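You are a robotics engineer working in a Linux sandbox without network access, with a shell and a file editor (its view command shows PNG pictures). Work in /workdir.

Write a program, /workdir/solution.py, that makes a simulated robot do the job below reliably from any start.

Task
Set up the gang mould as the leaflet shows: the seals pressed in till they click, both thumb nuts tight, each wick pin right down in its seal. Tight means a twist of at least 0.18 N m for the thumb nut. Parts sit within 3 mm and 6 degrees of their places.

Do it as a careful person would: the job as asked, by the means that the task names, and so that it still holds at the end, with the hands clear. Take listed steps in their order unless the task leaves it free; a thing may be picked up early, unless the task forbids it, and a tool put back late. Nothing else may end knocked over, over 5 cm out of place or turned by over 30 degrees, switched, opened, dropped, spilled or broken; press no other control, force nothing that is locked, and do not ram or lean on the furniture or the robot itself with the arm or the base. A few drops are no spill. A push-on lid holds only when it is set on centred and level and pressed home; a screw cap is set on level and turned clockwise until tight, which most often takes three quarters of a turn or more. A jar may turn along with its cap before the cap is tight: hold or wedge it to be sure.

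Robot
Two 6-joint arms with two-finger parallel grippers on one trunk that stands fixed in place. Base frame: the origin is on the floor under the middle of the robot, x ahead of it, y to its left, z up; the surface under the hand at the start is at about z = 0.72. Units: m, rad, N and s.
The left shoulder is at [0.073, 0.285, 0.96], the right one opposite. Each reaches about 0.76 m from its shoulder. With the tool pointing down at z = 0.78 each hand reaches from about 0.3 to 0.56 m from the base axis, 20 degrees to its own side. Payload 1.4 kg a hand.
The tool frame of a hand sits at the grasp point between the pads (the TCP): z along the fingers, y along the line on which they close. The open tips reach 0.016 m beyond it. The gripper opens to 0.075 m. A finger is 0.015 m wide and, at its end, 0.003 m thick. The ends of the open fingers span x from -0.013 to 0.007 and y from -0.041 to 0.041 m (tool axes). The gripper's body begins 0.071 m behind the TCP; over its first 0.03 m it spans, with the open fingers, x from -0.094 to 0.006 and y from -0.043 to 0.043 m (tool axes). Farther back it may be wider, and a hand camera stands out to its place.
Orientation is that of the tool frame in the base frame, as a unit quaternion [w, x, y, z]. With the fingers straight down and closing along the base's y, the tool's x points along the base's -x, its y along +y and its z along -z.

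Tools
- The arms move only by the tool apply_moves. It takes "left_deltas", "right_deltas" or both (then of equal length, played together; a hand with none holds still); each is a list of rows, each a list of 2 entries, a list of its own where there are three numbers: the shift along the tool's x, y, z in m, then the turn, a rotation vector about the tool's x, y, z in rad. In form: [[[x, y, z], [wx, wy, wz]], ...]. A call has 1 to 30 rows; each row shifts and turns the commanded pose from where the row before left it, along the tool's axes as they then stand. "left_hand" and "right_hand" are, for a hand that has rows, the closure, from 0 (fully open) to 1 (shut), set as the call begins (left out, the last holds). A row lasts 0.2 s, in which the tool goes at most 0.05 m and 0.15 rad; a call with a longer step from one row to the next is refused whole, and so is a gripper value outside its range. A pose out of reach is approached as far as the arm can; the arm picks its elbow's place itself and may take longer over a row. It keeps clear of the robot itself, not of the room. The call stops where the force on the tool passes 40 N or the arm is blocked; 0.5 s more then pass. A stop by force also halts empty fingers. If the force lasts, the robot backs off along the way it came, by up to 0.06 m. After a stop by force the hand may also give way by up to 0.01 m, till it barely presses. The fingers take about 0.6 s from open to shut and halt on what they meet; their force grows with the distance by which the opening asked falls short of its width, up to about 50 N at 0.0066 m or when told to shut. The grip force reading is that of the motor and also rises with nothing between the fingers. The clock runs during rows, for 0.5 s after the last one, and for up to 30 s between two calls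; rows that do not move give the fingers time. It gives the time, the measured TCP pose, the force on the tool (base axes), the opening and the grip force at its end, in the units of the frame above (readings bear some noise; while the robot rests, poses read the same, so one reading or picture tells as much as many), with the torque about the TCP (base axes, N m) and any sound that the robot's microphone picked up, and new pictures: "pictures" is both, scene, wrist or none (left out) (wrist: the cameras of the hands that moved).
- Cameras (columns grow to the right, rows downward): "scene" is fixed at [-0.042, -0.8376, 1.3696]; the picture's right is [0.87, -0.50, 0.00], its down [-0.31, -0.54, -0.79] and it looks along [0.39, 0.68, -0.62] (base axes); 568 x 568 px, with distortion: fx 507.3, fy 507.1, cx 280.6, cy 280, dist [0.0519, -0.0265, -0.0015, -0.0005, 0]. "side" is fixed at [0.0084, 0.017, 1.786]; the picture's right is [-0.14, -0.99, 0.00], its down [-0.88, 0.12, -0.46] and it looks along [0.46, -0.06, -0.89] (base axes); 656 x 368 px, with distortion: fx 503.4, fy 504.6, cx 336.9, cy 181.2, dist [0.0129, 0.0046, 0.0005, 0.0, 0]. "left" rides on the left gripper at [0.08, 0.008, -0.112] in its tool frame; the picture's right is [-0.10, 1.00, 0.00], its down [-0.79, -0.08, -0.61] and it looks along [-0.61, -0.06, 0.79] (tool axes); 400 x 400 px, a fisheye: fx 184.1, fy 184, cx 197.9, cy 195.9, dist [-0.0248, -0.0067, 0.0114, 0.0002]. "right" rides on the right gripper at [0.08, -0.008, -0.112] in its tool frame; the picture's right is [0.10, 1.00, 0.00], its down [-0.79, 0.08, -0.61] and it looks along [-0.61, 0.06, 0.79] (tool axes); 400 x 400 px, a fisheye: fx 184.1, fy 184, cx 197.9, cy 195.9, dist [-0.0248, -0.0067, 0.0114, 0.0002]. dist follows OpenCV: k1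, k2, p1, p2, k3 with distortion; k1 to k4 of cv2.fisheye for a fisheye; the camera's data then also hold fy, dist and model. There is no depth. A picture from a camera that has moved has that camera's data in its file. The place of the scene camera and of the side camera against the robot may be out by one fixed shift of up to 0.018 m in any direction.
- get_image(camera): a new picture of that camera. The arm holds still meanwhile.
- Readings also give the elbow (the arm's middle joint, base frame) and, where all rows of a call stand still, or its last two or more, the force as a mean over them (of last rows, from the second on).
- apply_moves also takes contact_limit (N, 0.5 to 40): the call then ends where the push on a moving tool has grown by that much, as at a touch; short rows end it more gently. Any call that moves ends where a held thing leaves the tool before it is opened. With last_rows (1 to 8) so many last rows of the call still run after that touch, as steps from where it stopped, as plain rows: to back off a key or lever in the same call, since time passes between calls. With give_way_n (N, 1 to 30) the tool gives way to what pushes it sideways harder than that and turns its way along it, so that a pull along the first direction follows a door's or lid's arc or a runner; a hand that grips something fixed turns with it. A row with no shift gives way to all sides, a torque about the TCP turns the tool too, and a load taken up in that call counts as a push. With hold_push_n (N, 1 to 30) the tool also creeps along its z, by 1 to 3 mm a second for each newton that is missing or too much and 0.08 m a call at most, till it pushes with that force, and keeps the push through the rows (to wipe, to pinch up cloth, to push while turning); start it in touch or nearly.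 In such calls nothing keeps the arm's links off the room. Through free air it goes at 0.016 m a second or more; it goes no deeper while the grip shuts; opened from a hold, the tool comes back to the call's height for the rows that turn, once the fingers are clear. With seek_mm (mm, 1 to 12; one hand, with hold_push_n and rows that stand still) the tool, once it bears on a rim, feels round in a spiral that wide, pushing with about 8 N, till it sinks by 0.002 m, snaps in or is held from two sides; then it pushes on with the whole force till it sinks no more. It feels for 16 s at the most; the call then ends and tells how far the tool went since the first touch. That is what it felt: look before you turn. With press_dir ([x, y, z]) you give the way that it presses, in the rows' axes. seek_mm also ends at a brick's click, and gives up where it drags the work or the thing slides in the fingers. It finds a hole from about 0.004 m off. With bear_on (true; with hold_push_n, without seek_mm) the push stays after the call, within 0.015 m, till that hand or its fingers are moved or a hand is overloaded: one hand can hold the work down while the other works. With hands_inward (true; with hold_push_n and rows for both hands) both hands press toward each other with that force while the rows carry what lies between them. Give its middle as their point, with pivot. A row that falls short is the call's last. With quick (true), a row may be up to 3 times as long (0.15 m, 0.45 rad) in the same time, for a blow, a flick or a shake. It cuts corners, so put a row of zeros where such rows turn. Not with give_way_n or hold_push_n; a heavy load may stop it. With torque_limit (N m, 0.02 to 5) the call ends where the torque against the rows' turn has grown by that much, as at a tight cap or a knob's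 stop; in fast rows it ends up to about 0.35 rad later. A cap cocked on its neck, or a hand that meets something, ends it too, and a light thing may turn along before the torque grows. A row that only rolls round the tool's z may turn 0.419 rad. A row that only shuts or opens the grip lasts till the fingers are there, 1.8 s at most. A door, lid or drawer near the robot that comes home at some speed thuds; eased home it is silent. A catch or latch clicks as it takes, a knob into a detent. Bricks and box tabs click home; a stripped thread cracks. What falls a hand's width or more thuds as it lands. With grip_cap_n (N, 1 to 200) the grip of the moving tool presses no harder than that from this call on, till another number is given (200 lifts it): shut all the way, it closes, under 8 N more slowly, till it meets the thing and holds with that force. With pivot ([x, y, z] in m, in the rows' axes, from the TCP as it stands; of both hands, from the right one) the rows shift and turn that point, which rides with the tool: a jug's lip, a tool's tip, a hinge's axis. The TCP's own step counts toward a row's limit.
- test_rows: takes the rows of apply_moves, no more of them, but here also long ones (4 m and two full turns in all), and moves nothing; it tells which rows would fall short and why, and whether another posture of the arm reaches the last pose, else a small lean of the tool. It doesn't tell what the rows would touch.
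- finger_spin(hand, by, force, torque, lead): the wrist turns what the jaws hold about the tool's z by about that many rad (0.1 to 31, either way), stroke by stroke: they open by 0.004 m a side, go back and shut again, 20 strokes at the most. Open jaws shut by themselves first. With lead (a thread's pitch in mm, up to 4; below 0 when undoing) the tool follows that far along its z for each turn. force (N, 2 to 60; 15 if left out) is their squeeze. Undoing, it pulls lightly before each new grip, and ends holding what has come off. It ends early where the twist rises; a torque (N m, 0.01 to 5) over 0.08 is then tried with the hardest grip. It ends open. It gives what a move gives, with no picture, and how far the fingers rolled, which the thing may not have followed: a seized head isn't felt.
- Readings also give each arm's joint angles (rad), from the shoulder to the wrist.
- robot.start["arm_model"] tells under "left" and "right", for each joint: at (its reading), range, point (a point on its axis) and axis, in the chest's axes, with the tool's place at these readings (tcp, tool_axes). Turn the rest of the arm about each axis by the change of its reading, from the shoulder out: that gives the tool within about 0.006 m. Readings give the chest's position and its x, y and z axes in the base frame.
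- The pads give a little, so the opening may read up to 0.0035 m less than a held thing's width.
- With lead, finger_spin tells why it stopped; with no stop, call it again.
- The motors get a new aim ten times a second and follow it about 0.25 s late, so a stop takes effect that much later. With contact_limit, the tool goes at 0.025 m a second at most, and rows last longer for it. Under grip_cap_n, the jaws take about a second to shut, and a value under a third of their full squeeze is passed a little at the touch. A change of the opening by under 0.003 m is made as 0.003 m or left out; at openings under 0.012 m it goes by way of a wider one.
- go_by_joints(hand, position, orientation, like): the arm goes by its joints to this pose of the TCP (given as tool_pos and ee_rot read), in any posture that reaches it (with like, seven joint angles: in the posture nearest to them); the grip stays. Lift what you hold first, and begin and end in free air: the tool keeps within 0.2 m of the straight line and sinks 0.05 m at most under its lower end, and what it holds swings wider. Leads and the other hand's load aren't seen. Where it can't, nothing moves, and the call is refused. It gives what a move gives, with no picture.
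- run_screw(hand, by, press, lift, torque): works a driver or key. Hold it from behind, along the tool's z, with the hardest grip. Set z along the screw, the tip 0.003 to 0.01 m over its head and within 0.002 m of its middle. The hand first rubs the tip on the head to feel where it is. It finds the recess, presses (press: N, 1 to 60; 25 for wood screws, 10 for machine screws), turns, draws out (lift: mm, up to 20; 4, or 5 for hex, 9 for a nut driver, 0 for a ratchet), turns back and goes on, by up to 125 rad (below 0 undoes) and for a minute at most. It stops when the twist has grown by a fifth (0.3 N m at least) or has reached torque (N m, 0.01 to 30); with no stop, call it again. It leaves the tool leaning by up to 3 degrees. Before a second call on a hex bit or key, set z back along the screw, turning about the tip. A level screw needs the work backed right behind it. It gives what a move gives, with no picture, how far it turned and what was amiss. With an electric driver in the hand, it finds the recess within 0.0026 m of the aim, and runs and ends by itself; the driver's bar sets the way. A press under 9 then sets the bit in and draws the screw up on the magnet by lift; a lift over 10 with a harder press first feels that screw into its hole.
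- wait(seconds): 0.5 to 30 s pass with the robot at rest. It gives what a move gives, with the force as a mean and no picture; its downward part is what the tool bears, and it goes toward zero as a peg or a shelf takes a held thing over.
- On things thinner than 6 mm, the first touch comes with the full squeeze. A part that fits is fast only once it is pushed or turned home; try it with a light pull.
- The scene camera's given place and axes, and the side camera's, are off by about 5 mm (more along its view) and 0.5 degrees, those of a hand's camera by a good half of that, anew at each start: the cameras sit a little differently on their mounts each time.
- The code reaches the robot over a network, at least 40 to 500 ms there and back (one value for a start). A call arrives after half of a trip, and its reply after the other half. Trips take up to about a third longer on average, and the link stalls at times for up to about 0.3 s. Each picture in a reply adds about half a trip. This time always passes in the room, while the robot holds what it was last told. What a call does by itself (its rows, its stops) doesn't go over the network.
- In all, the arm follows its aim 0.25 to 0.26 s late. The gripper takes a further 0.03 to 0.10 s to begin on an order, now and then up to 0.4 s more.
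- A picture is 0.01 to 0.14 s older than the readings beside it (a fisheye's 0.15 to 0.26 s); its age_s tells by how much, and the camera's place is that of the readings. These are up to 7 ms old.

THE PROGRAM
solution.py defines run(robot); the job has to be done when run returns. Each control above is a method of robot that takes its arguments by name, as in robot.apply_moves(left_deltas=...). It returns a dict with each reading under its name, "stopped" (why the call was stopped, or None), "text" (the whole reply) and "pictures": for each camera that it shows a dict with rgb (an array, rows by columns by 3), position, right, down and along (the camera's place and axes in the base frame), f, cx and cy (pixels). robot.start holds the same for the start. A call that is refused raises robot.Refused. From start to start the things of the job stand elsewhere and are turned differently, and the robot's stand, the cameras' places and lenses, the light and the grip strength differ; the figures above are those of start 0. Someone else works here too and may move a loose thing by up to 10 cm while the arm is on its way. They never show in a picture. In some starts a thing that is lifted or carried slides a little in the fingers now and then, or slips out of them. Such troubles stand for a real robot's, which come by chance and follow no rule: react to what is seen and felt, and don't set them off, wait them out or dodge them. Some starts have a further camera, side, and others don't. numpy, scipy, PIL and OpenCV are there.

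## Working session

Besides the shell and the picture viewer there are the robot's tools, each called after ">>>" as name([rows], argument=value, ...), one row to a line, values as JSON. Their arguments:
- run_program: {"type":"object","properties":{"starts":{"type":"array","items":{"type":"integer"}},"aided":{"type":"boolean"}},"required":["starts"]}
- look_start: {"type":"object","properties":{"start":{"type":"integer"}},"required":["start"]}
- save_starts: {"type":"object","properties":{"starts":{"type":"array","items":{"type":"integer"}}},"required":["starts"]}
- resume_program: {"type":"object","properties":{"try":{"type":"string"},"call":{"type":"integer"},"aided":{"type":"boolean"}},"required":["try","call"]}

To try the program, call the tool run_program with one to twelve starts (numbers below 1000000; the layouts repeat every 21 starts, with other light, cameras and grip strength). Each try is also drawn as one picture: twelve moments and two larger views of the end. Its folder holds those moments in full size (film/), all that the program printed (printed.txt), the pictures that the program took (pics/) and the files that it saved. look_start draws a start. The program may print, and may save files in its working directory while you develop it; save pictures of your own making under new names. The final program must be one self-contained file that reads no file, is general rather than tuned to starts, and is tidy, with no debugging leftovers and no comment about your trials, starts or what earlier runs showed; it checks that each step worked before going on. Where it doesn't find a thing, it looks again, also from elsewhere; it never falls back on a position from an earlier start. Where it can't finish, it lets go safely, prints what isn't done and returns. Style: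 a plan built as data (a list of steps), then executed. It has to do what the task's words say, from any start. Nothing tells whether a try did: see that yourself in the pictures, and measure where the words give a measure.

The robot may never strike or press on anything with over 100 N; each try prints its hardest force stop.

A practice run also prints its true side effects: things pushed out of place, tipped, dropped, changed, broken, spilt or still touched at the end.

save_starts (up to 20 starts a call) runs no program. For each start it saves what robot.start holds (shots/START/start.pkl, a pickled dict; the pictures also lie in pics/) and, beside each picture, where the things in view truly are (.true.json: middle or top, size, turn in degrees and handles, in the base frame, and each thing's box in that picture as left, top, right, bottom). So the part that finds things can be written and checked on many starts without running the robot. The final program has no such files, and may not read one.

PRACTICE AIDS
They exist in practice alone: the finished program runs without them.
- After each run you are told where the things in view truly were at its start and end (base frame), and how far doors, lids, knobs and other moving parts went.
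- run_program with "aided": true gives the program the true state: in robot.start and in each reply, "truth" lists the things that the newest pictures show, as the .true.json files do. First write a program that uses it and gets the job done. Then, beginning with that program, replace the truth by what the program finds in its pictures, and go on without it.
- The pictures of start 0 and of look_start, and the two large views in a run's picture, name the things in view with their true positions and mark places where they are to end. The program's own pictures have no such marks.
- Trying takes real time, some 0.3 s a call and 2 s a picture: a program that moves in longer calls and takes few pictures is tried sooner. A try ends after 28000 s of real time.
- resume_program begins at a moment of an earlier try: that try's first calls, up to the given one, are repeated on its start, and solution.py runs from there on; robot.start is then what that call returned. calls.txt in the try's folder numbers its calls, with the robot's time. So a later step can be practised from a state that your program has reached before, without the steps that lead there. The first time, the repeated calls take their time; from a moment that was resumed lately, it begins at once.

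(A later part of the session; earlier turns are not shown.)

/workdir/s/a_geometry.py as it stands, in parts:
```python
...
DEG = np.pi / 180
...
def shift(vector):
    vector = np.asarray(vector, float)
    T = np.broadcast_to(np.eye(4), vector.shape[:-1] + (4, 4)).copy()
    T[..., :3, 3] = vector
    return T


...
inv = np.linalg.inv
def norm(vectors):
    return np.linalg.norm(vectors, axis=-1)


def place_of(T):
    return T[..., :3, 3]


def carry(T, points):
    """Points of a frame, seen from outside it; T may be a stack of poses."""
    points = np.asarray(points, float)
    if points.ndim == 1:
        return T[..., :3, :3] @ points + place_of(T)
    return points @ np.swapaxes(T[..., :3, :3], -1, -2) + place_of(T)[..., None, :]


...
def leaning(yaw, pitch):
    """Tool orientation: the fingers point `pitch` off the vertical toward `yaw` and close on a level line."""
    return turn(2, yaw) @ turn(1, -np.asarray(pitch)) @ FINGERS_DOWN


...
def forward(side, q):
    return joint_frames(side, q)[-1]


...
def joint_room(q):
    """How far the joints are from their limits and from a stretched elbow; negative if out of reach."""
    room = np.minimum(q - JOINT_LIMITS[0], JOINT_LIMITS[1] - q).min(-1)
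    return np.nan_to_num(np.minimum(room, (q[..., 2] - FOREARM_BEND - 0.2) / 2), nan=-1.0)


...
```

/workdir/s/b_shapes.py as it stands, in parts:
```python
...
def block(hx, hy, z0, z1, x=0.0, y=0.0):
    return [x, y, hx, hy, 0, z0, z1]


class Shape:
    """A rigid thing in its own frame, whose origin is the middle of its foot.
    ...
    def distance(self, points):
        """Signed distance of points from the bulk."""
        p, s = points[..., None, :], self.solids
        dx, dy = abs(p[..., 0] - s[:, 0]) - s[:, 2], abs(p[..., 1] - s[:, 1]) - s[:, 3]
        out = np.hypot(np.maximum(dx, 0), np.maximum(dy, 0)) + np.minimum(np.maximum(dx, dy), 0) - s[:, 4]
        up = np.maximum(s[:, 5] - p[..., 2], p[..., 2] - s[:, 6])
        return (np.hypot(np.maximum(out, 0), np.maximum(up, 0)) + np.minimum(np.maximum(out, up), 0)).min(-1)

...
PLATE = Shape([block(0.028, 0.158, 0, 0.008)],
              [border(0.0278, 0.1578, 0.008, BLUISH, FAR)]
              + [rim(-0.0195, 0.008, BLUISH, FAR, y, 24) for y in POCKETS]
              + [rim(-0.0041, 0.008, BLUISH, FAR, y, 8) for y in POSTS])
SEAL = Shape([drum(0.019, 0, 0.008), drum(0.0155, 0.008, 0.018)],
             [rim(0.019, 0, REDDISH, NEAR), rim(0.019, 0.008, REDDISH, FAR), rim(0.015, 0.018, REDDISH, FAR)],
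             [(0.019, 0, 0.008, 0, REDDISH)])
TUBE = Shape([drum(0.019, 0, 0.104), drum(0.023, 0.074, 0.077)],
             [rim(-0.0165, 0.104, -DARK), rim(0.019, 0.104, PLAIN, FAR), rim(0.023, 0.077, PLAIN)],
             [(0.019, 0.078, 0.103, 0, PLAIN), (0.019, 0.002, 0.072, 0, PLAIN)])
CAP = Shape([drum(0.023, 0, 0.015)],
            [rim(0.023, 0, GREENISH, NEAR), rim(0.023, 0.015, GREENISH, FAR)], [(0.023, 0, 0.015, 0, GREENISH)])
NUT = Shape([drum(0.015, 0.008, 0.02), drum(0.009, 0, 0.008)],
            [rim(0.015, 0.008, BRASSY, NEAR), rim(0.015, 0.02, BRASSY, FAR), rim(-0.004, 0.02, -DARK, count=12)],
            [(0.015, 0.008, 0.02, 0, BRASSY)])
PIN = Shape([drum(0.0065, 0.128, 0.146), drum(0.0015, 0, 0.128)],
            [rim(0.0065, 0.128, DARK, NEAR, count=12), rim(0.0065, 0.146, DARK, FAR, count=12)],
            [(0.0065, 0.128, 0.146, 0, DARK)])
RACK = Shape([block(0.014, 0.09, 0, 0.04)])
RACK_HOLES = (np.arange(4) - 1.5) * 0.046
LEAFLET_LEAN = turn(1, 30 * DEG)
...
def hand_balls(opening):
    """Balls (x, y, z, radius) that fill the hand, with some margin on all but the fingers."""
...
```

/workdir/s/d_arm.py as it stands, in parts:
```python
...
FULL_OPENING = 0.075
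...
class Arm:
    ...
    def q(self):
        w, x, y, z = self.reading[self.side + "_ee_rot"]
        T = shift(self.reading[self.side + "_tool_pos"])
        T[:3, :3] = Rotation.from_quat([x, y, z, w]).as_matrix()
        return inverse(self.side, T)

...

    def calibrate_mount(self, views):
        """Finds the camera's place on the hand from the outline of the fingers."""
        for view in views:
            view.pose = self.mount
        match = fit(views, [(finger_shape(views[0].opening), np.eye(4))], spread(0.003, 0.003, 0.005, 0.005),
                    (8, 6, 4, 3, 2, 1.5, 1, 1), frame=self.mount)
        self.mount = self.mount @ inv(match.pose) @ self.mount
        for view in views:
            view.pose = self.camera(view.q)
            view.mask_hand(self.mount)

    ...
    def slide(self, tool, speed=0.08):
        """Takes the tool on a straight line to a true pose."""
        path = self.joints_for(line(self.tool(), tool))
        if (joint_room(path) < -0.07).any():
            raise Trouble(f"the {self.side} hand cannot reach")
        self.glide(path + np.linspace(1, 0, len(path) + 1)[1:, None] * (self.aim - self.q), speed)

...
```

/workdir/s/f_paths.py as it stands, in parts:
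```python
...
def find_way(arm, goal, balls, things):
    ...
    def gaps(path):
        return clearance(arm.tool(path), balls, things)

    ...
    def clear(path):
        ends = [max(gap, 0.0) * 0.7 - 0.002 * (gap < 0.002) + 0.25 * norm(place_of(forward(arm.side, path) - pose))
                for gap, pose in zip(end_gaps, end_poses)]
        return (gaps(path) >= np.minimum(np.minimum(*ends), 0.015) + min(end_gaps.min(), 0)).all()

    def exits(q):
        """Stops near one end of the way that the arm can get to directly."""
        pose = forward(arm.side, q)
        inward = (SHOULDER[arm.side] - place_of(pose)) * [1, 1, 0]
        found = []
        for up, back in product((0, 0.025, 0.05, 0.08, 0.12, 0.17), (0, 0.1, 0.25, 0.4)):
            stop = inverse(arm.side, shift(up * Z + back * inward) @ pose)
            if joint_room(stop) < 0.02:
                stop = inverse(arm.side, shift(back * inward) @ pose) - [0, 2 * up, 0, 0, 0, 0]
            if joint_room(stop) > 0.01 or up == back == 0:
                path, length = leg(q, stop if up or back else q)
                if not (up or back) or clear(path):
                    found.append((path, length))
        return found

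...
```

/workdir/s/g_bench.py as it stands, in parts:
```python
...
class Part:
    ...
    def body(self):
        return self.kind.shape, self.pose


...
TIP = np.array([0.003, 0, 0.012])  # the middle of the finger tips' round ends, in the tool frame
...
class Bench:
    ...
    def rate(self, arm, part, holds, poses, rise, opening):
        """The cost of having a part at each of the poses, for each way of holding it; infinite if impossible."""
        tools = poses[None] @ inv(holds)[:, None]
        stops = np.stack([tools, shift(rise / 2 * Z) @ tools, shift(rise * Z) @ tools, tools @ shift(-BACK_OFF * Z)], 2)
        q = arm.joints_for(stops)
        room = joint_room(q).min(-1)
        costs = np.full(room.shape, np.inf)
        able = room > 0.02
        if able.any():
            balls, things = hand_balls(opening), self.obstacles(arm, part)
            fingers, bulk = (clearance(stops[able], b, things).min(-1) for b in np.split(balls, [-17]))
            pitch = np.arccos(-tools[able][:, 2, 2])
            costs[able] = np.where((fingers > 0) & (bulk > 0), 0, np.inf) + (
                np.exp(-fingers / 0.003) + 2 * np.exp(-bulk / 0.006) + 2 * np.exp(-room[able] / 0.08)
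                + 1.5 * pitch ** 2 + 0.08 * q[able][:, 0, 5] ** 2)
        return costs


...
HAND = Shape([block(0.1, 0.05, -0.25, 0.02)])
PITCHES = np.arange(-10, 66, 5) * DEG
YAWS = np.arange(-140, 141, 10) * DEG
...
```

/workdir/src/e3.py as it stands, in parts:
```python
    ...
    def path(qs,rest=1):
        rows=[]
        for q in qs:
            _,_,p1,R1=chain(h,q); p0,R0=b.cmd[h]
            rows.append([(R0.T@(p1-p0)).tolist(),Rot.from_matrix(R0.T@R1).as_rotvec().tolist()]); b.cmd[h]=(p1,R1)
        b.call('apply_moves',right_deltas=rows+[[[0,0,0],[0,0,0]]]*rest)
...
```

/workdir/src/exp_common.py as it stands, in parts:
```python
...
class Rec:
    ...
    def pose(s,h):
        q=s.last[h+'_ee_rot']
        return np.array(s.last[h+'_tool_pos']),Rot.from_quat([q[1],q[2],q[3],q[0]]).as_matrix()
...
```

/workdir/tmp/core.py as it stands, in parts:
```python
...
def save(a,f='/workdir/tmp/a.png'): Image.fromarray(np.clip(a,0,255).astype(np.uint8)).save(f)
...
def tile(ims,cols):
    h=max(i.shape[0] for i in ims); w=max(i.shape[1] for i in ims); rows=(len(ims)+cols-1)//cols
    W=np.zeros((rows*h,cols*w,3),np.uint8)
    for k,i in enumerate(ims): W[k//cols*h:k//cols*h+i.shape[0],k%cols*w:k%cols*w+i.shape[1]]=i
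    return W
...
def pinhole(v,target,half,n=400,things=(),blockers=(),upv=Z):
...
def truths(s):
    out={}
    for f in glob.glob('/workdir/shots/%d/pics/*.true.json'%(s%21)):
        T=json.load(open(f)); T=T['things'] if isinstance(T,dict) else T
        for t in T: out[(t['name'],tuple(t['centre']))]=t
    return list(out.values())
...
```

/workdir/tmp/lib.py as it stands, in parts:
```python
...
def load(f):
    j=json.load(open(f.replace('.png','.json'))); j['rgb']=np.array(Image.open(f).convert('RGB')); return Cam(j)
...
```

```bash
cd /workdir && python - <<'E'
import pickle,re,numpy as np
O=pickle.load(open('runs/008_start9/body.pkl','rb'))
print(O[0][1][:900]); print(O[7][1][:900])
xs=np.linspace(.34,.145,14)
for k,t in O:
    m=re.findall(r'rows? (\d+)[^:]*: ([^;\n]*)',t)
    print(k,[(round(xs[int(a)-1],3),b[:34]) for a,b in m[:1]])
E
```

```text
left hand would fall short: row 10, 11, 12, 13, 14 (row 10: the arm would meet the robot's body; short by 0.016 m and 0.0 rad; no clear posture reaches the last pose from here)
left hand would fall short: row 13, 14 (row 13: the arm would meet the robot's body; short by 0.012 m and 0.0 rad; no clear posture reaches the last pose from here)
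(-0.05, 0.735, 0, -60) [(np.float64(0.205), "the arm would meet the robot's bod")]
(-0.05, 0.735, 0, 0) [(np.float64(0.25), "the arm would meet the robot's bod")]
(-0.05, 0.735, 0, 60) [(np.float64(0.22), 'joint 6 at its end (1 is at the sh')]
(-0.05, 0.735, 20, -60) [(np.float64(0.22), "the arm would meet the robot's bod")]
(-0.05, 0.735, 20, 0) [(np.float64(0.295), "the arm would meet the robot's bod")]
(-0.05, 0.735, 20, 60) [(np.float64(0.295), 'joint 6 at its end (1 is at the sh')]
(-0.05, 0.77, 0, -60) [(np.float64(0.205), "the arm would meet the robot's bod")]
(-0.05, 0.77, 0, 0) [(np.float64(0.16), "the arm would meet the robot's bod")]
(-0.05, 0.77, 0, 60) [(np.float64(0.22), 'joint 6 at its end (1 is at the sh')]
(-0.05, 0.77, 20, -60) [(np.float64(0.22), "the arm would meet the robot's bod")]
(-0.05, 0.77, 20, 0) [(np.float64(0.295), "the arm would meet the robot's bod")]
(-0.05, 0.77, 20, 60) [(np.float64(0.295), 'joint 6 at its end (1 is at the sh')]
(-0.05, 0.81, 0, -60) [(np.float64(0.205), "the arm would meet the robot's bod")]
(-0.05, 0.81, 0, 0) [(np.float64(0.16), "the arm would meet the robot's bod")]
(-0.05, 0.81, 0, 60) [(np.float64(0.22), 'joint 6 at its end (1 is at the sh')]
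(-0.05, 0.81, 20, -60) [(np.float64(0.22), "the arm would meet the robot's bod")]
(-0.05, 0.81, 20, 0) [(np.float64(0.175), "the arm would meet the robot's bod")]
(-0.05, 0.81, 20, 60) [(np.float64(0.295), 'joint 6 at its end (1 is at the sh')]
(-0.05, 0.86, 0, -60) [(np.float64(0.19), "the arm would meet the robot's bod")]
(-0.05, 0.86, 0, 0) [(np.float64(0.16), "the arm would meet the robot's bod")]
(-0.05, 0.86, 0, 60) [(np.float64(0.22), 'joint 6 at its end (1 is at the sh')]
(-0.05, 0.86, 20, -60) [(np.float64(0.19), "the arm would meet the robot's bod")]
(-0.05, 0.86, 20, 0) [(np.float64(0.16), "the arm would meet the robot's bod")]
(-0.05, 0.86, 20, 60) [(np.float64(0.295), 'joint 6 at its end (1 is at the sh')]
(-0.05, 0.92, 0, -60) [(np.float64(0.34), 'joint 4 at its end (1 is at the sh')]
(-0.05, 0.92, 0, 0) []
(-0.05, 0.92, 0, 60) [(np.float64(0.22), 'joint 6 at its end (1 is at the sh')]
(-0.05, 0.92, 20, -60) []
(-0.05, 0.92, 20, 0) []
(-0.05, 0.92, 20, 60) [(np.float64(0.34), 'joint 4 at its end (1 is at the sh')]
(0.09, 0.735, 0, -60) [(np.float64(0.205), "the arm would meet the robot's bod")]
(0.09, 0.735, 0, 0) [(np.float64(0.25), "the arm would meet the robot's bod")]
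(0.09, 0.735, 0, 60) [(np.float64(0.22), "the arm would meet the robot's bod")]
(0.09, 0.735, 20, -60) [(np.float64(0.22), "the arm would meet the robot's bod")]
(0.09, 0.735, 20, 0) [(np.float64(0.295), "the arm would meet the robot's bod")]
(0.09, 0.735, 20, 60) [(np.float64(0.235), "the arm would meet the robot's bod")]
(0.09, 0.77, 0, -60) [(np.float64(0.205), "the arm would meet the robot's bod")]
(0.09, 0.77, 0, 0) [(np.float64(0.16), "the arm would meet the robot's bod")]
(0.09, 0.77, 0, 60) [(np.float64(0.205), "the arm would meet the robot's bod")]
(0.09, 0.77, 20, -60) [(np.float64(0.22), "the arm would meet the robot's bod")]
(0.09, 0.77, 20, 0) [(np.float64(0.295), "the arm would meet the robot's bod")]
(0.09, 0.77, 20, 60) [(np.float64(0.235), "the arm would meet the robot's bod")]
(0.09, 0.81, 0, -60) [(np.float64(0.205), "the arm would meet the robot's bod")]
(0.09, 0.81, 0, 0) [(np.float64(0.16), "the arm would meet the robot's bod")]
(0.09, 0.81, 0, 60) [(np.float64(0.205), "the arm would meet the robot's bod")]
(0.09, 0.81, 20, -60) [(np.float64(0.22), "the arm would meet the robot's bod")]
(0.09, 0.81, 20, 0) [(np.float64(0.175), "the arm would meet the robot's bod")]
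(0.09, 0.81, 20, 60) [(np.float64(0.22), "the arm would meet the robot's bod")]
(0.09, 0.86, 0, -60) [(np.float64(0.19), "the arm would meet the robot's bod")]
(0.09, 0.86, 0, 0) [(np.float64(0.16), "the arm would meet the robot's bod")]
(0.09, 0.86, 0, 60) [(np.float64(0.19), "the arm would meet the robot's bod")]
(0.09, 0.86, 20, -60) [(np.float64(0.19), "the arm would meet the robot's bod")]
(0.09, 0.86, 20, 0) [(np.float64(0.16), "the arm would meet the robot's bod")]
(0.09, 0.86, 20, 60) [(np.float64(0.205), 'joint 6 at its end (1 is at the sh')]
(0.09, 0.92, 0, -60) []
(0.09, 0.92, 0, 0) []
(0.09, 0.92, 0, 60) []
(0.09, 0.92, 20, -60) []
(0.09, 0.92, 20, 0) []
(0.09, 0.92, 20, 60) [(np.float64(0.205), 'joint 6 at its end (1 is at the sh')]
(0.3, 0.735, 0, -60) [(np.float64(0.205), "the arm would meet the robot's bod")]
(0.3, 0.735, 0, 0) [(np.float64(0.25), "the arm would meet the robot's bod")]
(0.3, 0.735, 0, 60) [(np.float64(0.22), "the arm would meet the robot's bod")]
(0.3, 0.735, 20, -60) [(np.float64(0.22), "the arm would meet the robot's bod")]
(0.3, 0.735, 20, 0) [(np.float64(0.295), "the arm would meet the robot's bod")]
(0.3, 0.735, 20, 60) [(np.float64(0.235), "the arm would meet the robot's bod")]
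(0.3, 0.77, 0, -60) [(np.float64(0.205), "the arm would meet the robot's bod")]
(0.3, 0.77, 0, 0) [(np.float64(0.19), "the arm would meet the robot's bod")]
(0.3, 0.77, 0, 60) [(np.float64(0.205), "the arm would meet the robot's bod")]
(0.3, 0.77, 20, -60) [(np.float64(0.22), "the arm would meet the robot's bod")]
(0.3, 0.77, 20, 0) [(np.float64(0.295), "the arm would meet the robot's bod")]
(0.3, 0.77, 20, 60) [(np.float64(0.235), "the arm would meet the robot's bod")]
(0.46, 0.735, 0, -60) [(np.float64(0.205), "the arm would meet the robot's bod")]
(0.46, 0.735, 0, 0) [(np.float64(0.16), "the arm would meet the robot's bod")]
(0.46, 0.735, 0, 60) [(np.float64(0.22), "the arm would meet the robot's bod")]
(0.46, 0.735, 20, -60) [(np.float64(0.205), "the arm would meet the robot's bod")]
(0.46, 0.735, 20, 0) [(np.float64(0.19), "the arm would meet the robot's bod")]
(0.46, 0.735, 20, 60) [(np.float64(0.235), "the arm would meet the robot's bod")]
(0.46, 0.77, 0, -60) [(np.float64(0.205), "the arm would meet the robot's bod")]
(0.46, 0.77, 0, 0) [(np.float64(0.16), "the arm would meet the robot's bod")]
(0.46, 0.77, 0, 60) []
(0.46, 0.77, 20, -60) [(np.float64(0.205), "the arm would meet the robot's bod")]
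(0.46, 0.77, 20, 0) [(np.float64(0.19), "the arm would meet the robot's bod")]
(0.46, 0.77, 20, 60) [(np.float64(0.235), "the arm would meet the robot's bod")]
(0.46, 0.81, 0, -60) [(np.float64(0.205), "the arm would meet the robot's bod")]
(0.46, 0.81, 0, 0) [(np.float64(0.16), "the arm would meet the robot's bod")]
(0.46, 0.81, 0, 60) []
(0.46, 0.81, 20, -60) [(np.float64(0.205), "the arm would meet the robot's bod")]
(0.46, 0.81, 20, 0) [(np.float64(0.175), "the arm would meet the robot's bod")]
(0.46, 0.81, 20, 60) [(np.float64(0.16), "the arm would meet the robot's bod")]
(0.46, 0.86, 0, -60) [(np.float64(0.19), "the arm would meet the robot's bod")]
(0.46, 0.86, 0, 0) [(np.float64(0.16), "the arm would meet the robot's bod")]
(0.46, 0.86, 0, 60) []
(0.46, 0.86, 20, -60) [(np.float64(0.19), "the arm would meet the robot's bod")]
(0.46, 0.86, 20, 0) [(np.float64(0.16), "the arm would meet the robot's bod")]
(0.46, 0.86, 20, 60) [(np.float64(0.175), "the arm would meet the robot's bod")]
(0.46, 0.92, 0, -60) []
(0.46, 0.92, 0, 0) []
(0.46, 0.92, 0, 60) []
(0.46, 0.92, 20, -60) [(np.float64(0.175), 'joint 6 at its end (1 is at the sh')]
(0.46, 0.92, 20, 0) []
(0.46, 0.92, 20, 60) [(np.float64(0.145), "the arm would meet the robot's bod")]
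```

```bash
cd /workdir && cat > tmp/b1.py <<'E'
exec(open('/workdir/tmp/core.py').read())
import re
O=pickle.load(open('runs/008_start9/body.pkl','rb')); xs=np.linspace(.34,.145,14)
P=[];lab=[]
for (y,z,p,w),t in O:
    m=re.findall(r'\(row (\d+): ([^;\n]*)',t)
    k=int(m[0][0])-1 if m else 14; body=bool(m) and 'body' in m[0][1]
    for i in range(min(k+body,14)):
        P.append(shift([xs[i],y,z])@leaning(w*DEG,p*DEG)); lab.append(i==k)
P=np.array(P); lab=np.array(lab); B=hand_balls(.075)
C=carry(P,B[:,:3]); best=[]
for x1,y1,z0,z1 in product(np.arange(.13,.18,.004),(.38,.40,.42,.44),(.76,.78,.8,.82),np.arange(.82,.875,.005)):
    if z1<=z0: continue
    g=(Shape([block(x1,y1,z0,z1)]).distance(C)-B[:,3]).min(1)
    miss=(lab&(g>0)).sum(); false=(~lab&(g<0)).sum(); best.append((miss*4+false,miss,false,x1,y1,z0,z1))
best.sort()
for b in best[:6]: print(np.round(b,3))
b=best[0]; g=(Shape([block(*b[3:])]).distance(C)-B[:,3]); 
for i in np.where((lab&(g.min(1)>-0.001))|(~lab&(g.min(1)<-.004)))[0]: print(lab[i],place_of(P[i]),round(g[i].min(),4),B[g[i].argmin()])
E
python tmp/b1.py
```

```text
[60.     7.    32.     0.158  0.44   0.76   0.855]
[60.     7.    32.     0.158  0.44   0.76   0.86 ]
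[60.     7.    32.     0.158  0.44   0.78   0.855]
[60.     7.    32.     0.158  0.44   0.78   0.86 ]
[60.     7.    32.     0.158  0.44   0.8    0.855]
[60.     7.    32.     0.158  0.44   0.8    0.86 ]
False [ 0.22  -0.05   0.735] -0.009 [ 0.088  0.    -0.118  0.027]
False [ 0.265 -0.05   0.735] -0.008 [ 0.088  0.    -0.118  0.027]
False [ 0.235 -0.05   0.735] -0.0115 [ 0.088  0.    -0.118  0.027]
False [ 0.235 -0.05   0.77 ] -0.0115 [ 0.088  0.    -0.118  0.027]
True [ 0.22 -0.05  0.81] 0.0039 [-0.0056 -0.0495 -0.057   0.012 ]
False [0.22  0.09  0.735] -0.009 [ 0.088  0.    -0.118  0.027]
False [0.265 0.09  0.735] -0.008 [ 0.088  0.    -0.118  0.027]
False [0.235 0.09  0.735] -0.0115 [ 0.088  0.    -0.118  0.027]
False [0.235 0.09  0.77 ] -0.0115 [ 0.088  0.    -0.118  0.027]
True [0.22 0.09 0.81] 0.0039 [-0.0056 -0.0495 -0.057   0.012 ]
True [0.22 0.09 0.81] 0.0039 [-0.0056  0.0495 -0.057   0.012 ]
False [0.22  0.3   0.735] -0.009 [ 0.088  0.    -0.118  0.027]
False [0.265 0.3   0.735] -0.008 [ 0.088  0.    -0.118  0.027]
False [0.235 0.3   0.735] -0.0115 [ 0.088  0.    -0.118  0.027]
True [0.19 0.3  0.77] 0.006 [ 0.088  0.    -0.118  0.027]
False [0.235 0.3   0.77 ] -0.0115 [ 0.088  0.    -0.118  0.027]
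False [0.25  0.46  0.735] -0.0066 [ 0.088  0.    -0.118  0.027]
False [0.235 0.46  0.735] -0.007 [ 0.088  0.    -0.118  0.027]
False [0.22  0.46  0.735] -0.007 [ 0.088  0.    -0.118  0.027]
False [0.205 0.46  0.735] -0.007 [ 0.088  0.    -0.118  0.027]
False [0.19  0.46  0.735] -0.007 [ 0.088  0.    -0.118  0.027]
False [0.175 0.46  0.735] -0.007 [ 0.088  0.    -0.118  0.027]
False [0.28  0.46  0.735] -0.007 [ 0.088  0.    -0.118  0.027]
False [0.265 0.46  0.735] -0.007 [ 0.088  0.    -0.118  0.027]
False [0.25  0.46  0.735] -0.007 [ 0.088  0.    -0.118  0.027]
False [0.235 0.46  0.735] -0.007 [ 0.088  0.    -0.118  0.027]
False [0.22  0.46  0.735] -0.007 [ 0.088  0.    -0.118  0.027]
False [0.205 0.46  0.735] -0.007 [ 0.088  0.    -0.118  0.027]
False [0.28 0.46 0.77] -0.007 [ 0.088  0.    -0.118  0.027]
False [0.265 0.46  0.77 ] -0.007 [ 0.088  0.    -0.118  0.027]
False [0.25 0.46 0.77] -0.007 [ 0.088  0.    -0.118  0.027]
False [0.235 0.46  0.77 ] -0.007 [ 0.088  0.    -0.118  0.027]
False [0.22 0.46 0.77] -0.007 [ 0.088  0.    -0.118  0.027]
False [0.205 0.46  0.77 ] -0.007 [ 0.088  0.    -0.118  0.027]
True [0.16 0.46 0.81] 0.0088 [ 0.088  0.    -0.118  0.027]
True [0.175 0.46  0.86 ] 0.0339 [ 0.0033  0.0406 -0.008   0.0031]
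True [0.145 0.46  0.92 ] 0.0537 [ 0.0051 -0.0388  0.013   0.0013]
```

```bash
cd /workdir && python - <<'E'
import re
def sub(f,a,b,n=1):
    s=open(f).read(); assert s.count(a)>=1,(f,a); open(f,'w').write(s.replace(a,b) if n==0 else s.replace(a,b,n))
sub('s/b_shapes.py','RACK_HOLES =','TRUNK = Shape([block(0.16, 0.42, 0.76, 0.86)])\nRACK_HOLES =')
sub('s/d_arm.py','''    def calibrate_mount(''','''    def room(self, q):
        """How far a posture is from the joints' limits and from the robot's trunk; negative if impossible."""
        room = np.array(joint_room(q))
        able = room > -0.1
        centres = carry(forward(self.side, q[able]), BULK[:, :3])
        room[able] = np.minimum(room[able], 0.02 + 8 * (TRUNK.distance(centres) - BULK[:, 3]).min(-1))
        return room

    def calibrate_mount(''')
sub('s/d_arm.py','(joint_room(path) < -0.07)','(self.room(path) < -0.07)')
sub('s/d_arm.py','SHAKE =','BULK = hand_balls(FULL_OPENING)[-17:]\nSHAKE =')
sub('s/f_paths.py','joint_room(stop)','arm.room(stop)',0)
sub('s/f_paths.py','        return (gaps(path) >= np.minimum(np.minimum(*ends), 0.015) + min(end_gaps.min(), 0)).all()',
'''        return ((gaps(path) >= np.minimum(np.minimum(*ends), 0.015) + min(end_gaps.min(), 0)).all()
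                and arm.room(path).min() >= min(0.01, arm.room(path[[0, -1]]).min()))''')
sub('s/g_bench.py','room = joint_room(q)','room = arm.room(q)')
sub('s/g_bench.py','PITCHES = np.arange(-10,','PITCHES = np.arange(-25,')
E
python - <<'E'
exec(open('/workdir/tmp/core.py').read())
for s in range(21):
    T=truths(s); c=sorted(T,key=lambda t:t['centre'][0])[:3]; print(s,[(t['name'][-4:],t['centre'][0],t['centre'][1]) for t in c])
E
mkdir -p ckpt; ls runs/007_start9/ck; ls runs/007_start9/ck/* > ckpt/use.txt; ./build.sh x/e1.py
```

```text
0 [('tube', 0.263, -0.019), ('seal', 0.292, 0.127), ('seal', 0.298, 0.261)]
1 [('seal', 0.228, 0.292), ('seal', 0.241, 0.425), (' cap', 0.25, -0.288)]
2 [('seal', 0.32, 0.188), (' cap', 0.321, -0.049), ('seal', 0.328, 0.274)]
3 [('tube', 0.255, -0.058), (' cap', 0.264, -0.21), ('seal', 0.29, 0.357)]
4 [(' cap', 0.332, -0.263), ('seal', 0.341, 0.218), (' cap', 0.369, -0.335)]
5 [(' cap', 0.209, 0.007), (' cap', 0.251, -0.407), ('seal', 0.274, 0.225)]
6 [('tube', 0.259, 0.102), (' cap', 0.272, -0.042), ('seal', 0.295, 0.245)]
7 [(' cap', 0.29, -0.46), ('seal', 0.295, 0.098), ('tube', 0.338, 0.165)]
8 [('tube', 0.254, 0.34), (' cap', 0.324, -0.197), ('tube', 0.327, 0.443)]
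9 [(' cap', 0.263, -0.065), ('seal', 0.266, 0.09), ('seal', 0.306, 0.341)]
10 [('tube', 0.354, -0.032), (' cap', 0.354, -0.102), ('seal', 0.386, 0.276)]
11 [(' cap', 0.249, -0.047), (' cap', 0.251, -0.406), ('tube', 0.278, 0.276)]
12 [(' cap', 0.255, -0.188), (' cap', 0.314, -0.308), ('seal', 0.326, 0.151)]
13 [('seal', 0.31, 0.231), (' cap', 0.312, -0.142), ('tube', 0.344, 0.39)]
14 [(' cap', 0.305, 0.005), (' cap', 0.369, -0.256), ('seal', 0.38, 0.25)]
15 [('seal', 0.317, 0.161), (' cap', 0.319, -0.107), ('seal', 0.33, 0.283)]
16 [('seal', 0.231, 0.345), ('seal', 0.279, 0.231), (' cap', 0.281, -0.221)]
17 [('seal', 0.327, 0.217), ('seal', 0.337, 0.322), (' cap', 0.342, -0.451)]
18 [(' cap', 0.284, -0.485), (' cap', 0.29, -0.345), ('seal', 0.295, 0.133)]
19 [(' cap', 0.26, -0.309), ('seal', 0.267, 0.045), ('tube', 0.297, 0.158)]
20 [('tube', 0.24, -0.085), (' cap', 0.31, -0.465), (' cap', 0.325, -0.347)]
0036_63.80_surveyed.pkl
1079 solution.py
```

```bash
cd /workdir && echo /workdir/runs/007_start9/ck/0036_63.80_surveyed.pkl > ckpt/use.txt
```

```text
(no output)
```

>>> resume_program(try="007_start9", call=36, aided=true)

```text
start 9: the program ran to its end; ended at 403 s after 180 calls; force stops 0; side effects: none; picture: runs/009_start9/film.png
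truly, at the start (base frame, m): mould tube middle [0.404, 0.394, 0.772], turned 115.0 degrees; centring cap middle [0.636, -0.354, 0.729], turned 35.0 degrees; wick pin middle [0.559, -0.266, 0.797], turned -90.0 degrees; mould tube middle [0.335, 0.217, 0.772], turned -16.0 degrees; centring cap middle [0.486, -0.396, 0.729], turned -82.0 degrees; wick pin middle [0.559, -0.312, 0.797], turned -90.0 degrees; mould tube middle [0.5, 0.3, 0.772], turned -168.0 degrees; centring cap middle [0.263, -0.065, 0.729], turned -88.0 degrees; wick pin middle [0.56, -0.357, 0.797], turned -90.0 degrees; mould tube middle [0.689, 0.257, 0.772], turned 151.0 degrees; centring cap middle [0.402, -0.477, 0.729], turned 43.0 degrees; wick pin middle [0.561, -0.404, 0.797], turned -90.0 degrees; clamp plate middle [0.34, -0.035, 0.736], turned -90.0 degrees; tip seal middle [0.266, 0.09, 0.729], turned -69.0 degrees; tip seal middle [0.306, 0.341, 0.729], turned 119.0 degrees; tip seal middle [0.468, 0.211, 0.729], turned -86.0 degrees
truly, at the end (base frame, m): mould tube middle [0.404, 0.394, 0.772], turned 115.0 degrees; centring cap middle [0.636, -0.354, 0.729], turned 35.0 degrees; wick pin middle [0.559, -0.266, 0.797], turned -90.0 degrees; mould tube middle [0.335, 0.217, 0.772], turned -16.0 degrees; centring cap middle [0.486, -0.396, 0.729], turned -82.0 degrees; wick pin middle [0.559, -0.312, 0.797], turned -90.0 degrees; mould tube middle [0.5, 0.3, 0.772], turned -168.0 degrees; centring cap middle [0.263, -0.065, 0.729], turned -88.0 degrees; wick pin middle [0.56, -0.357, 0.797], turned -90.0 degrees; mould tube middle [0.689, 0.257, 0.772], turned 151.0 degrees; centring cap middle [0.402, -0.477, 0.729], turned 43.0 degrees; wick pin middle [0.561, -0.404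, 0.797], turned -90.0 degrees; clamp plate middle [0.34, -0.035, 0.736], turned -90.0 degrees; tip seal middle [0.266, 0.09, 0.729], turned -69.0 degrees; tip seal middle [0.306, 0.341, 0.729], turned 119.0 degrees; tip seal middle [0.468, 0.211, 0.729], turned -86.0 degrees
```

```bash
cd /workdir && cut -c1-200 runs/009_start9/notes.txt | sed 's/np.float64//g'
```

```text
resumed /workdir/runs/007_start9/ck/0036_63.80_surveyed.pkl 63.8
seal 10 0.14119186755514476 [458.7, 208.3, 720.0] -29.999999999999996
   look 2 (288, (0.94), [-0.3, -0.8, -0.7])
   settle 0 [-1.0, 1.5, 1.4] [0.6, -8.0, 8.9, -2.1, 6.5, 3.0] [0.0, -0.0, 0.0, -0.0, -0.0, -0.0]
   settle 1 [-1.3, 1.2, -1.4] [2.1, 2.6, 1.9, 0.6, 0.1, -2.1] [0.0, -0.0, 0.0, -0.0, -0.0, -0.0]
   settle 2 [0.2, -0.0, 0.1] [0.5, 1.3, -3.0, 2.9, -1.8, -2.2] [-1.5, -1.8, -1.3, -0.5, -0.1, 1.5]
   look 6 (212, (0.94), [-0.8, -1.4, -0.4])
seal 25 0.3833175259804099 [293.0, 333.7, 720.0] 59.99999999999999
   look 9 None
   settle 0 [0.2, 1.0, 0.4] [3.4, -1.8, 0.5, -0.9, 0.5, -0.5] [0.0, 0.0, 0.0, -0.0, -0.0, 0.0]
   settle 1 [-1.0, 0.2, 0.0] [2.4, -1.6, 1.8, 1.3, -1.6, -2.4] [0.0, 0.0, 0.0, -0.0, -0.0, 0.0]
   settle 2 [0.9, 0.2, -0.7] [0.6, 4.1, 0.7, -8.8, -0.1, 1.0] [-1.7, 1.1, -1.3, -0.9, 1.1, 1.7]
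   settle 3 [0.4, 0.7, -0.7] [4.1, 4.1, -0.7, -5.7, -3.2, -6.3] [-2.1, -1.8, -1.8, 5.3, 1.2, 1.0]
   settle 4 [-0.7, -0.3, -0.4] [-2.6, 2.7, -2.9, 6.9, 2.9, 3.9] [-5.0, -4.6, -1.3, 9.2, 3.5, 5.4]
   look 16 None
seal 40 0.8852044121435625 [261.2, 79.9, 720.0] -80.0
   look 19 (271, (0.86), [2.3, -2.5, 0.2])
   settle 0 [-2.5, 3.1, -0.8] [6.2, -2.8, 9.8, 1.9, -4.1, -9.1] [0.0, -0.0, 0.0, 0.0, -0.0, -0.0]
   settle 1 [-1.3, 1.1, -0.4] [-1.4, -2.1, 4.5, -0.0, 4.1, 1.1] [0.0, -0.0, 0.0, 0.0, -0.0, -0.0]
   settle 2 [0.8, -0.4, -0.9] [2.7, 7.6, -2.7, -5.3, -4.7, -2.4] [1.0, 1.5, -3.2, 0.0, -2.8, -0.8]
   settle 3 [-1.3, -0.2, 0.2] [-5.6, -4.0, 4.8, -2.7, 5.5, 4.8] [-0.9, -3.9, -1.3, 3.7, 0.5, 0.9]
   settle 4 [0.4, -0.3, -1.0] [1.7, 7.1, -5.0, 1.4, -3.7, -1.5] [3.0, -1.1, -4.6, 5.6, -3.4, -2.5]
   look 26 (282, (0.76), [1.4, -1.3, -0.1])
tube 10 0.04678832808599173 [389.0, 388.3, 720.0] 10.0
   look 29 (152, (0.97), [-0.6, -0.9, 0.9])
   settle 0 [0.1, -0.4, 3.8] [1.8, -9.8, -1.9, 8.9, -8.2, -7.5] [-0.0, 0.0, -0.0, -0.0, -0.0, -0.0]
   settle 1 [-0.2, -0.1, 1.3] [-0.2, -0.1, -5.6, 9.7, -0.3, -2.3] [-0.0, 0.0, -0.0, -0.0, -0.0, -0.0]
   settle 2 [-0.1, 1.4, -1.3] [4.8, 2.1, 2.7, -6.9, -1.3, 3.1] [0.1, 0.1, 3.9, -6.8, 0.2, 1.6]
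   settle 3 [0.6, -0.2, 0.9] [-1.9, -0.4, -3.4, 3.5, 1.3, -0.7] [-3.2, -1.4, 2.0, -2.0, 1.1, -0.6]
   settle 4 [-0.5, -0.8, -1.1] [-3.3, 0.9, 3.7, -3.4, 4.0, 2.4] [-1.9, -1.1, 4.4, -4.4, 0.2, -0.1]
   look 36 (95, (0.96), [-0.8, -0.2, 0.4])
tube 25 0.28650220550588396 [389.0, 388.3, 720.0] 10.0
   look 39 (109, (0.94), [0.4, 0.2, 1.2])
   settle 0 [-1.0, 0.1, 0.3] [1.0, -2.8, 2.4, 1.6, 0.0, -0.2] [0.0, -0.0, 0.0, -0.0, -0.0, -0.0]
   settle 1 [-0.3, 1.0, -0.7] [3.8, 4.1, -3.6, 3.6, -3.1, -4.7] [0.0, -0.0, 0.0, -0.0, -0.0, -0.0]
   settle 2 [0.2, -1.0, -0.1] [-3.0, -0.6, 2.0, -2.4, 1.4, 3.5] [-2.6, -2.9, 2.5, -2.5, 2.2, 3.3]
   settle 3 [-0.1, 0.1, -0.1] [1.2, 0.9, -1.4, 2.0, -2.0, -0.1] [-0.5, -2.4, 1.1, -0.9, 1.2, 0.8]
   look 44 (82, (0.96), [0.4, -0.0, 1.1])
tube 40 0.73191744022869 [487.2, 297.5, 720.0] 0.0
   look 47 (118, (0.96), [0.3, 1.1, 1.8])
   settle 0 [-1.3, 0.8, -1.5] [4.2, 1.2, 4.3, -2.7, -7.1, -5.1] [0.0, 0.0, 0.0, -0.0, -0.0, -0.0]
   settle 1 [-0.0, 1.1, -1.7] [2.8, 6.2, -4.4, 3.6, -2.4, -5.5] [0.0, 0.0, 0.0, -0.0, -0.0, -0.0]
   settle 2 [-1.7, -1.4, -1.9] [-1.1, 0.8, 7.4, -5.7, -3.5, 5.4] [-2.0, -4.3, 3.1, -2.5, 1.7, 3.8]
   settle 3 [1.6, 0.6, 0.8] [-0.9, 2.6, -9.4, 7.7, 5.1, -0.0] [-1.2, -4.9, -2.1, 1.4, 4.1, 0.1]
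   settle 4 [-0.9, 0.2, -0.9] [-0.8, -0.3, 6.4, -7.1, 3.9, 2.5] [-0.5, -6.7, 4.5, -3.9, 0.5, 0.1]
   look 54 (65, (0.98), [1.3, 0.7, 1.2])
nut 10 0.05882830864403582 [378.8, -333.5, 720.0] 0.0
   look 58 (311, (0.98), [1.1, 0.3, 0.6])
   settle 0 [-0.8, 0.8, 1.3] [0.5, -3.5, -1.4, 9.1, 2.3, -3.7] [-0.0, 0.0, 0.0, -0.0, 0.0, 0.0]
   settle 1 [-0.0, 0.2, -1.3] [0.0, 6.4, -3.6, 1.2, 0.6, -1.1] [-0.0, 0.0, 0.0, -0.0, 0.0, 0.0]
   settle 2 [-0.9, -0.1, 0.6] [0.2, -3.1, 2.2, 2.7, -1.3, -1.1] [-0.0, -4.5, 2.5, -0.8, -0.4, 0.8]
   settle 3 [1.2, 0.1, 0.1] [-1.1, -0.1, -0.7, -3.1, 3.3, 1.9] [-0.2, -2.3, 1.0, -2.7, 0.6, 1.5]
   settle 4 [0.4, 0.2, -0.2] [2.5, 0.0, 1.3, -3.5, -3.3, -1.2] [0.6, -2.2, 1.5, -0.5, -1.8, 0.2]
   look 65 (263, (0.95), [1.3, -0.1, 0.6])
nut 25 0.30157386075341425 [462.9, -292.3, 720.0] 0.0
   look 68 (242, (0.98), [1.7, -0.6, 0.8])
   settle 0 [-1.9, -0.5, 0.7] [-3.2, -6.9, 9.1, -1.9, 6.7, 4.8] [-0.0, 0.0, 0.0, -0.0, 0.0, 0.0]
   settle 1 [-1.5, -0.6, -1.0] [-1.9, 0.3, 4.9, -2.5, 1.5, 0.3] [-0.0, 0.0, 0.0, -0.0, 0.0, 0.0]
   settle 2 [-2.3, 0.7, 0.2] [2.8, -4.8, 7.5, 0.3, -1.5, 0.3] [1.3, -0.2, -3.4, 1.8, -1.1, -0.2]
   settle 3 [2.5, 1.5, 0.8] [3.3, 1.9, -6.6, -0.6, -0.6, -2.1] [-0.7, 3.2, -8.7, 1.6, -0.0, -0.4]
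   settle 4 [0.9, -1.3, -0.3] [-3.1, 3.4, -4.7, 2.1, -0.0, 1.9] [-3.0, 1.9, -4.1, 2.0, 0.4, 1.1]
   look 75 (202, (0.95), [-0.6, -0.9, 1.6])
nut 40 0.7544971834084618 [462.9, -292.3, 720.0] 0.0
   look 78 (238, (0.94), [3.0, -0.7, 1.0])
   settle 0 [-1.5, 0.4, 1.0] [-0.3, -6.9, 8.7, -3.7, 1.6, -6.9] [-0.0, 0.0, -0.0, -0.0, 0.0, 0.0]
   settle 1 [-1.2, 0.0, -0.3] [0.2, -1.3, 1.2, 4.2, 0.5, 1.1] [-0.0, 0.0, -0.0, -0.0, 0.0, 0.0]
   settle 2 [-0.7, 0.5, -1.2] [3.0, 3.6, 0.9, -2.4, -3.9, -2.1] [-0.2, 0.9, -0.9, -3.0, -0.4, -0.8]
   settle 3 [0.2, 0.0, 0.6] [1.2, -1.8, -0.9, 2.7, -2.3, 1.3] [-2.2, -1.6, -1.5, -1.3, 2.4, 0.7]
   settle 4 [0.7, -0.1, 1.5] [-1.2, -4.2, 3.7, -6.1, 1.3, -1.5] [-3.1, -0.3, -0.8, -3.2, 3.9, -0.2]
   look 85 (200, (0.88), [-0.6, -0.2, 1.9])
cap 10 0.09145047768000103 [417.5, -481.9, 720.0] -20.0
   look 88 None
   settle 0 [0.2, 0.8, 3.0] [3.4, -7.9, -0.5, 8.5, -4.2, -5.3] [0.0, 0.0, 0.0, 0.0, -0.0, 0.0]
   settle 1 [-1.2, 1.9, 0.2] [2.5, -1.9, 3.2, 4.2, 0.8, -2.8] [0.0, 0.0, 0.0, 0.0, -0.0, 0.0]
   settle 2 [-0.3, -1.1, 0.8] [-2.7, -3.8, 3.4, -3.0, -0.3, 0.6] [-1.7, 1.4, -2.2, -2.9, -0.6, 2.0]
   settle 3 [0.1, -0.4, -0.3] [-0.4, 1.7, -1.9, 0.8, -1.9, -3.6] [0.2, 4.0, -4.6, -0.8, -0.3, 1.5]
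   settle 4 [0.3, 0.2, -0.3] [0.9, 1.8, -1.7, 0.8, 0.4, 2.8] [0.5, 2.9, -3.3, -1.4, 1.0, 4.0]
   look 95 None
cap 25 0.33829502969011777 [417.5, -481.9, 720.0] -29.999999999999996
   look 98 None
   settle 0 [-1.9, 0.8, 1.8] [-2.6, -8.5, 2.7, 11.8, 5.6, 0.7] [0.0, 0.0, 0.0, -0.0, -0.0, 0.0]
   settle 1 [-1.7, 0.7, -0.4] [-0.1, -2.9, 8.0, -4.0, -1.0, -2.7] [0.0, 0.0, 0.0, -0.0, -0.0, 0.0]
   settle 2 [0.1, 0.1, 0.2] [0.6, -0.2, -1.3, 2.6, -0.3, 0.9] [0.1, 2.0, -5.6, 2.8, 0.7, 1.9]
   look 102 None
cap 40 0.803992792332612 [497.7, -397.1, 720.0] 0.0
   look 105 (91, (0.95), [0.7, -0.7, 1.9])
   settle 0 [-1.9, -1.0, -0.9] [-4.4, -0.4, 8.7, -8.8, 3.2, 0.9] [-0.0, 0.0, 0.0, -0.0, 0.0, 0.0]
   settle 1 [-0.4, 0.6, -1.9] [1.9, 5.2, 1.6, -6.2, -2.2, -1.4] [-0.0, 0.0, 0.0, -0.0, 0.0, 0.0]
   settle 2 [-1.8, 0.1, 0.3] [-1.0, -4.7, 4.9, 3.5, 1.0, 0.7] [-1.4, -3.7, -1.1, 4.4, 1.6, 1.0]
   settle 3 [0.5, -0.8, 1.2] [0.3, -3.3, 1.0, -1.5, -4.9, -1.2] [-0.7, -0.4, -4.6, 1.9, 0.8, 0.5]
   settle 4 [0.5, 0.9, -0.2] [0.0, 1.7, -1.5, -0.2, 5.5, -0.0] [-0.9, 1.9, -5.2, 2.9, 4.3, 1.3]
   look 112 (52, (0.94), [0.7, -0.3, 1.3])
pin 10 inf [573.3, -401.5, 724.0] -140.0
pin 25 0.3445457192117502 [573.3, -401.5, 724.0] -40.0
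   look 115 None
   settle 0 [-3.6, 0.8, 0.1] [2.0, -10.6, 17.3, -0.2, -4.7, -4.0] [-0.0, -0.0, 0.0, -0.0, 0.0, -0.0]
   settle 1 [-1.9, -0.5, -0.3] [-0.7, -4.9, 9.3, -1.5, -1.4, 3.2] [-0.0, -0.0, 0.0, -0.0, 0.0, -0.0]
   settle 2 [-0.1, 0.9, -1.1] [1.9, 1.4, 1.6, -1.4, -0.9, -1.3] [0.5, 3.4, -6.5, 1.1, 0.9, -2.2]
   settle 3 [1.4, -0.6, 0.8] [0.2, 5.7, -12.9, 6.5, -2.9, 0.4] [-0.9, 2.4, -7.7, 2.0, 1.6, -1.3]
   settle 4 [-1.1, 1.3, -2.2] [2.5, -2.8, 13.7, -9.1, -1.7, -4.4] [-1.0, -1.5, 1.4, -2.5, 3.6, -1.6]
   look 122 None
pin 40 0.7829598117087767 [573.3, -401.5, 724.0] -50.0
   look 125 None
   settle 0 [-2.6, 1.9, -0.0] [6.0, -7.8, 14.0, -2.4, -8.7, -5.6] [0.0, 0.0, 0.0, 0.0, -0.0, 0.0]
   settle 1 [-0.4, 0.6, 0.2] [2.3, 0.2, -1.5, 4.2, -3.8, -0.1] [0.0, 0.0, 0.0, 0.0, -0.0, 0.0]
   settle 2 [-1.1, 1.6, -2.5] [3.6, 0.5, 9.4, -7.3, -1.7, 1.0] [-1.6, -0.1, 1.0, -3.0, 2.6, 0.1]
   settle 3 [-1.3, -0.2, -1.3] [0.7, -0.5, 5.6, -1.1, -4.4, -5.3] [-4.2, -0.5, -5.5, 2.1, 3.8, -0.6]
   settle 4 [-0.7, -1.0, -0.3] [-2.6, -1.4, 3.4, -1.9, 2.0, 2.1] [-4.6, -0.1, -9.4, 2.9, 6.9, 3.2]
   look 132 None
   look 135 (284, (0.77), [-0.6, -1.6, -0.0])
   look 137 (307, (0.83), [0.9, -0.4, 0.0])
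   look 139 (305, (0.9), [-0.9, -0.4, 0.2])
   look 141 (291, (0.96), [-0.6, 1.3, 0.1])
   look 143 (267, (0.93), [-0.3, -1.0, 0.9])
   look 147 (240, (0.91), [-0.6, -3.4, 0.1])
touch 10 1 [-1.7, -27.7, 22.6] [-7.8, -4.4, 0.6]
touch 10 2 [-1.2, -27.7, 22.3] [-0.6, -0.4, 1.5]
touch 10 3 [-0.9, -26.8, 20.3] [-1.9, -2.1, 2.6]
touch 10 4 [-0.7, -27.0, 20.6] [0.3, -0.7, 1.8]
touch 10 5 [-0.5, -27.8, 20.2] [-6.0, -2.8, 3.2]
touch 10 6 [-0.6, -26.9, 20.4] [-2.6, -2.7, 2.6]
touch 10 7 [-0.5, -27.2, 20.2] [-5.3, -3.9, 3.8]
   look 155 (231, (0.92), [-0.5, -3.2, 0.6])
touch [-0.8, -26.8, 20.8]
   look 159 (266, (0.89), [0.4, -2.4, -0.1])
touch 25 1 [0.6, -26.7, 24.7] [0.7, 1.3, 0.2]
touch 25 2 [0.6, -26.6, 22.6] [0.0, 0.3, 0.2]
touch 25 3 [0.9, -26.5, 21.1] [0.6, 0.5, 0.9]
touch 25 4 [0.8, -26.2, 20.9] [-1.4, -0.9, 2.6]
touch 25 5 [0.9, -26.5, 20.9] [-1.0, -1.3, 3.7]
touch 25 6 [1.0, -26.4, 21.0] [0.1, -0.1, 4.7]
touch 25 7 [0.7, -26.0, 20.7] [-1.1, -0.8, 5.3]
   look 167 (257, (0.86), [1.0, -2.7, 0.4])
touch [1.0, -26.4, 21.2]
   look 171 (263, (0.9), [2.8, -1.7, -0.8])
touch 40 1 [0.5, -25.5, 23.5] [0.4, 0.5, 0.9]
touch 40 2 [0.3, -25.2, 21.6] [1.3, -0.1, 0.7]
touch 40 3 [0.4, -25.1, 21.3] [0.7, -0.3, 2.3]
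touch 40 4 [0.6, -25.0, 21.2] [-1.2, -1.2, 2.2]
touch 40 5 [1.9, -26.1, 21.2] [-2.3, -0.7, 2.3]
touch 40 6 [2.0, -24.8, 21.1] [-0.7, -0.1, 3.0]
touch 40 7 [3.0, -25.1, 20.7] [-2.3, -1.2, 4.6]
   look 179 (259, (0.9), [1.9, -0.4, -0.3])
touch [2.5, -23.9, 21.2]
real 206 sim 402.4 calls 216
```

```bash
cd /workdir && cat >> tmp/core.py <<'E'
def loadd(run):
    out={}
    for n,d,mount,parts,base in pickle.load(open(run+'/dev.pkl','rb')):
        v=object.__new__(View); v.__dict__=d; v.mount=mount; v.parts=parts; v.base=base; v.tool=v.pose@inv(mount); out[n]=v
    return out
SH=dict(seal=SEAL,tube=TUBE,nut=NUT,cap=CAP,pin=PIN,plate=PLATE)
def nearest(v,name):
    tip=carry(v.tool,TIP); return min([p for n,p in v.parts if n==name],key=lambda p:norm(place_of(p)[:2]-tip[:2]))
E
cat > tmp/v1.py <<'E'
exec(open('/workdir/tmp/core.py').read())
D=loadd('runs/009_start9'); ims=[]
for name,ns,z in (('seal',(6,16,26),.009),('nut',(65,75,85),.01),('cap',(95,102,112),.009)):
    for n in ns:
        v=D[n]; p=nearest(v,name); ims.append(pinhole(v,carry(p,[0,0,z]),.03,420))
save(tile(ims,3))
E
python tmp/v1.py
```

```text
(no output)
```

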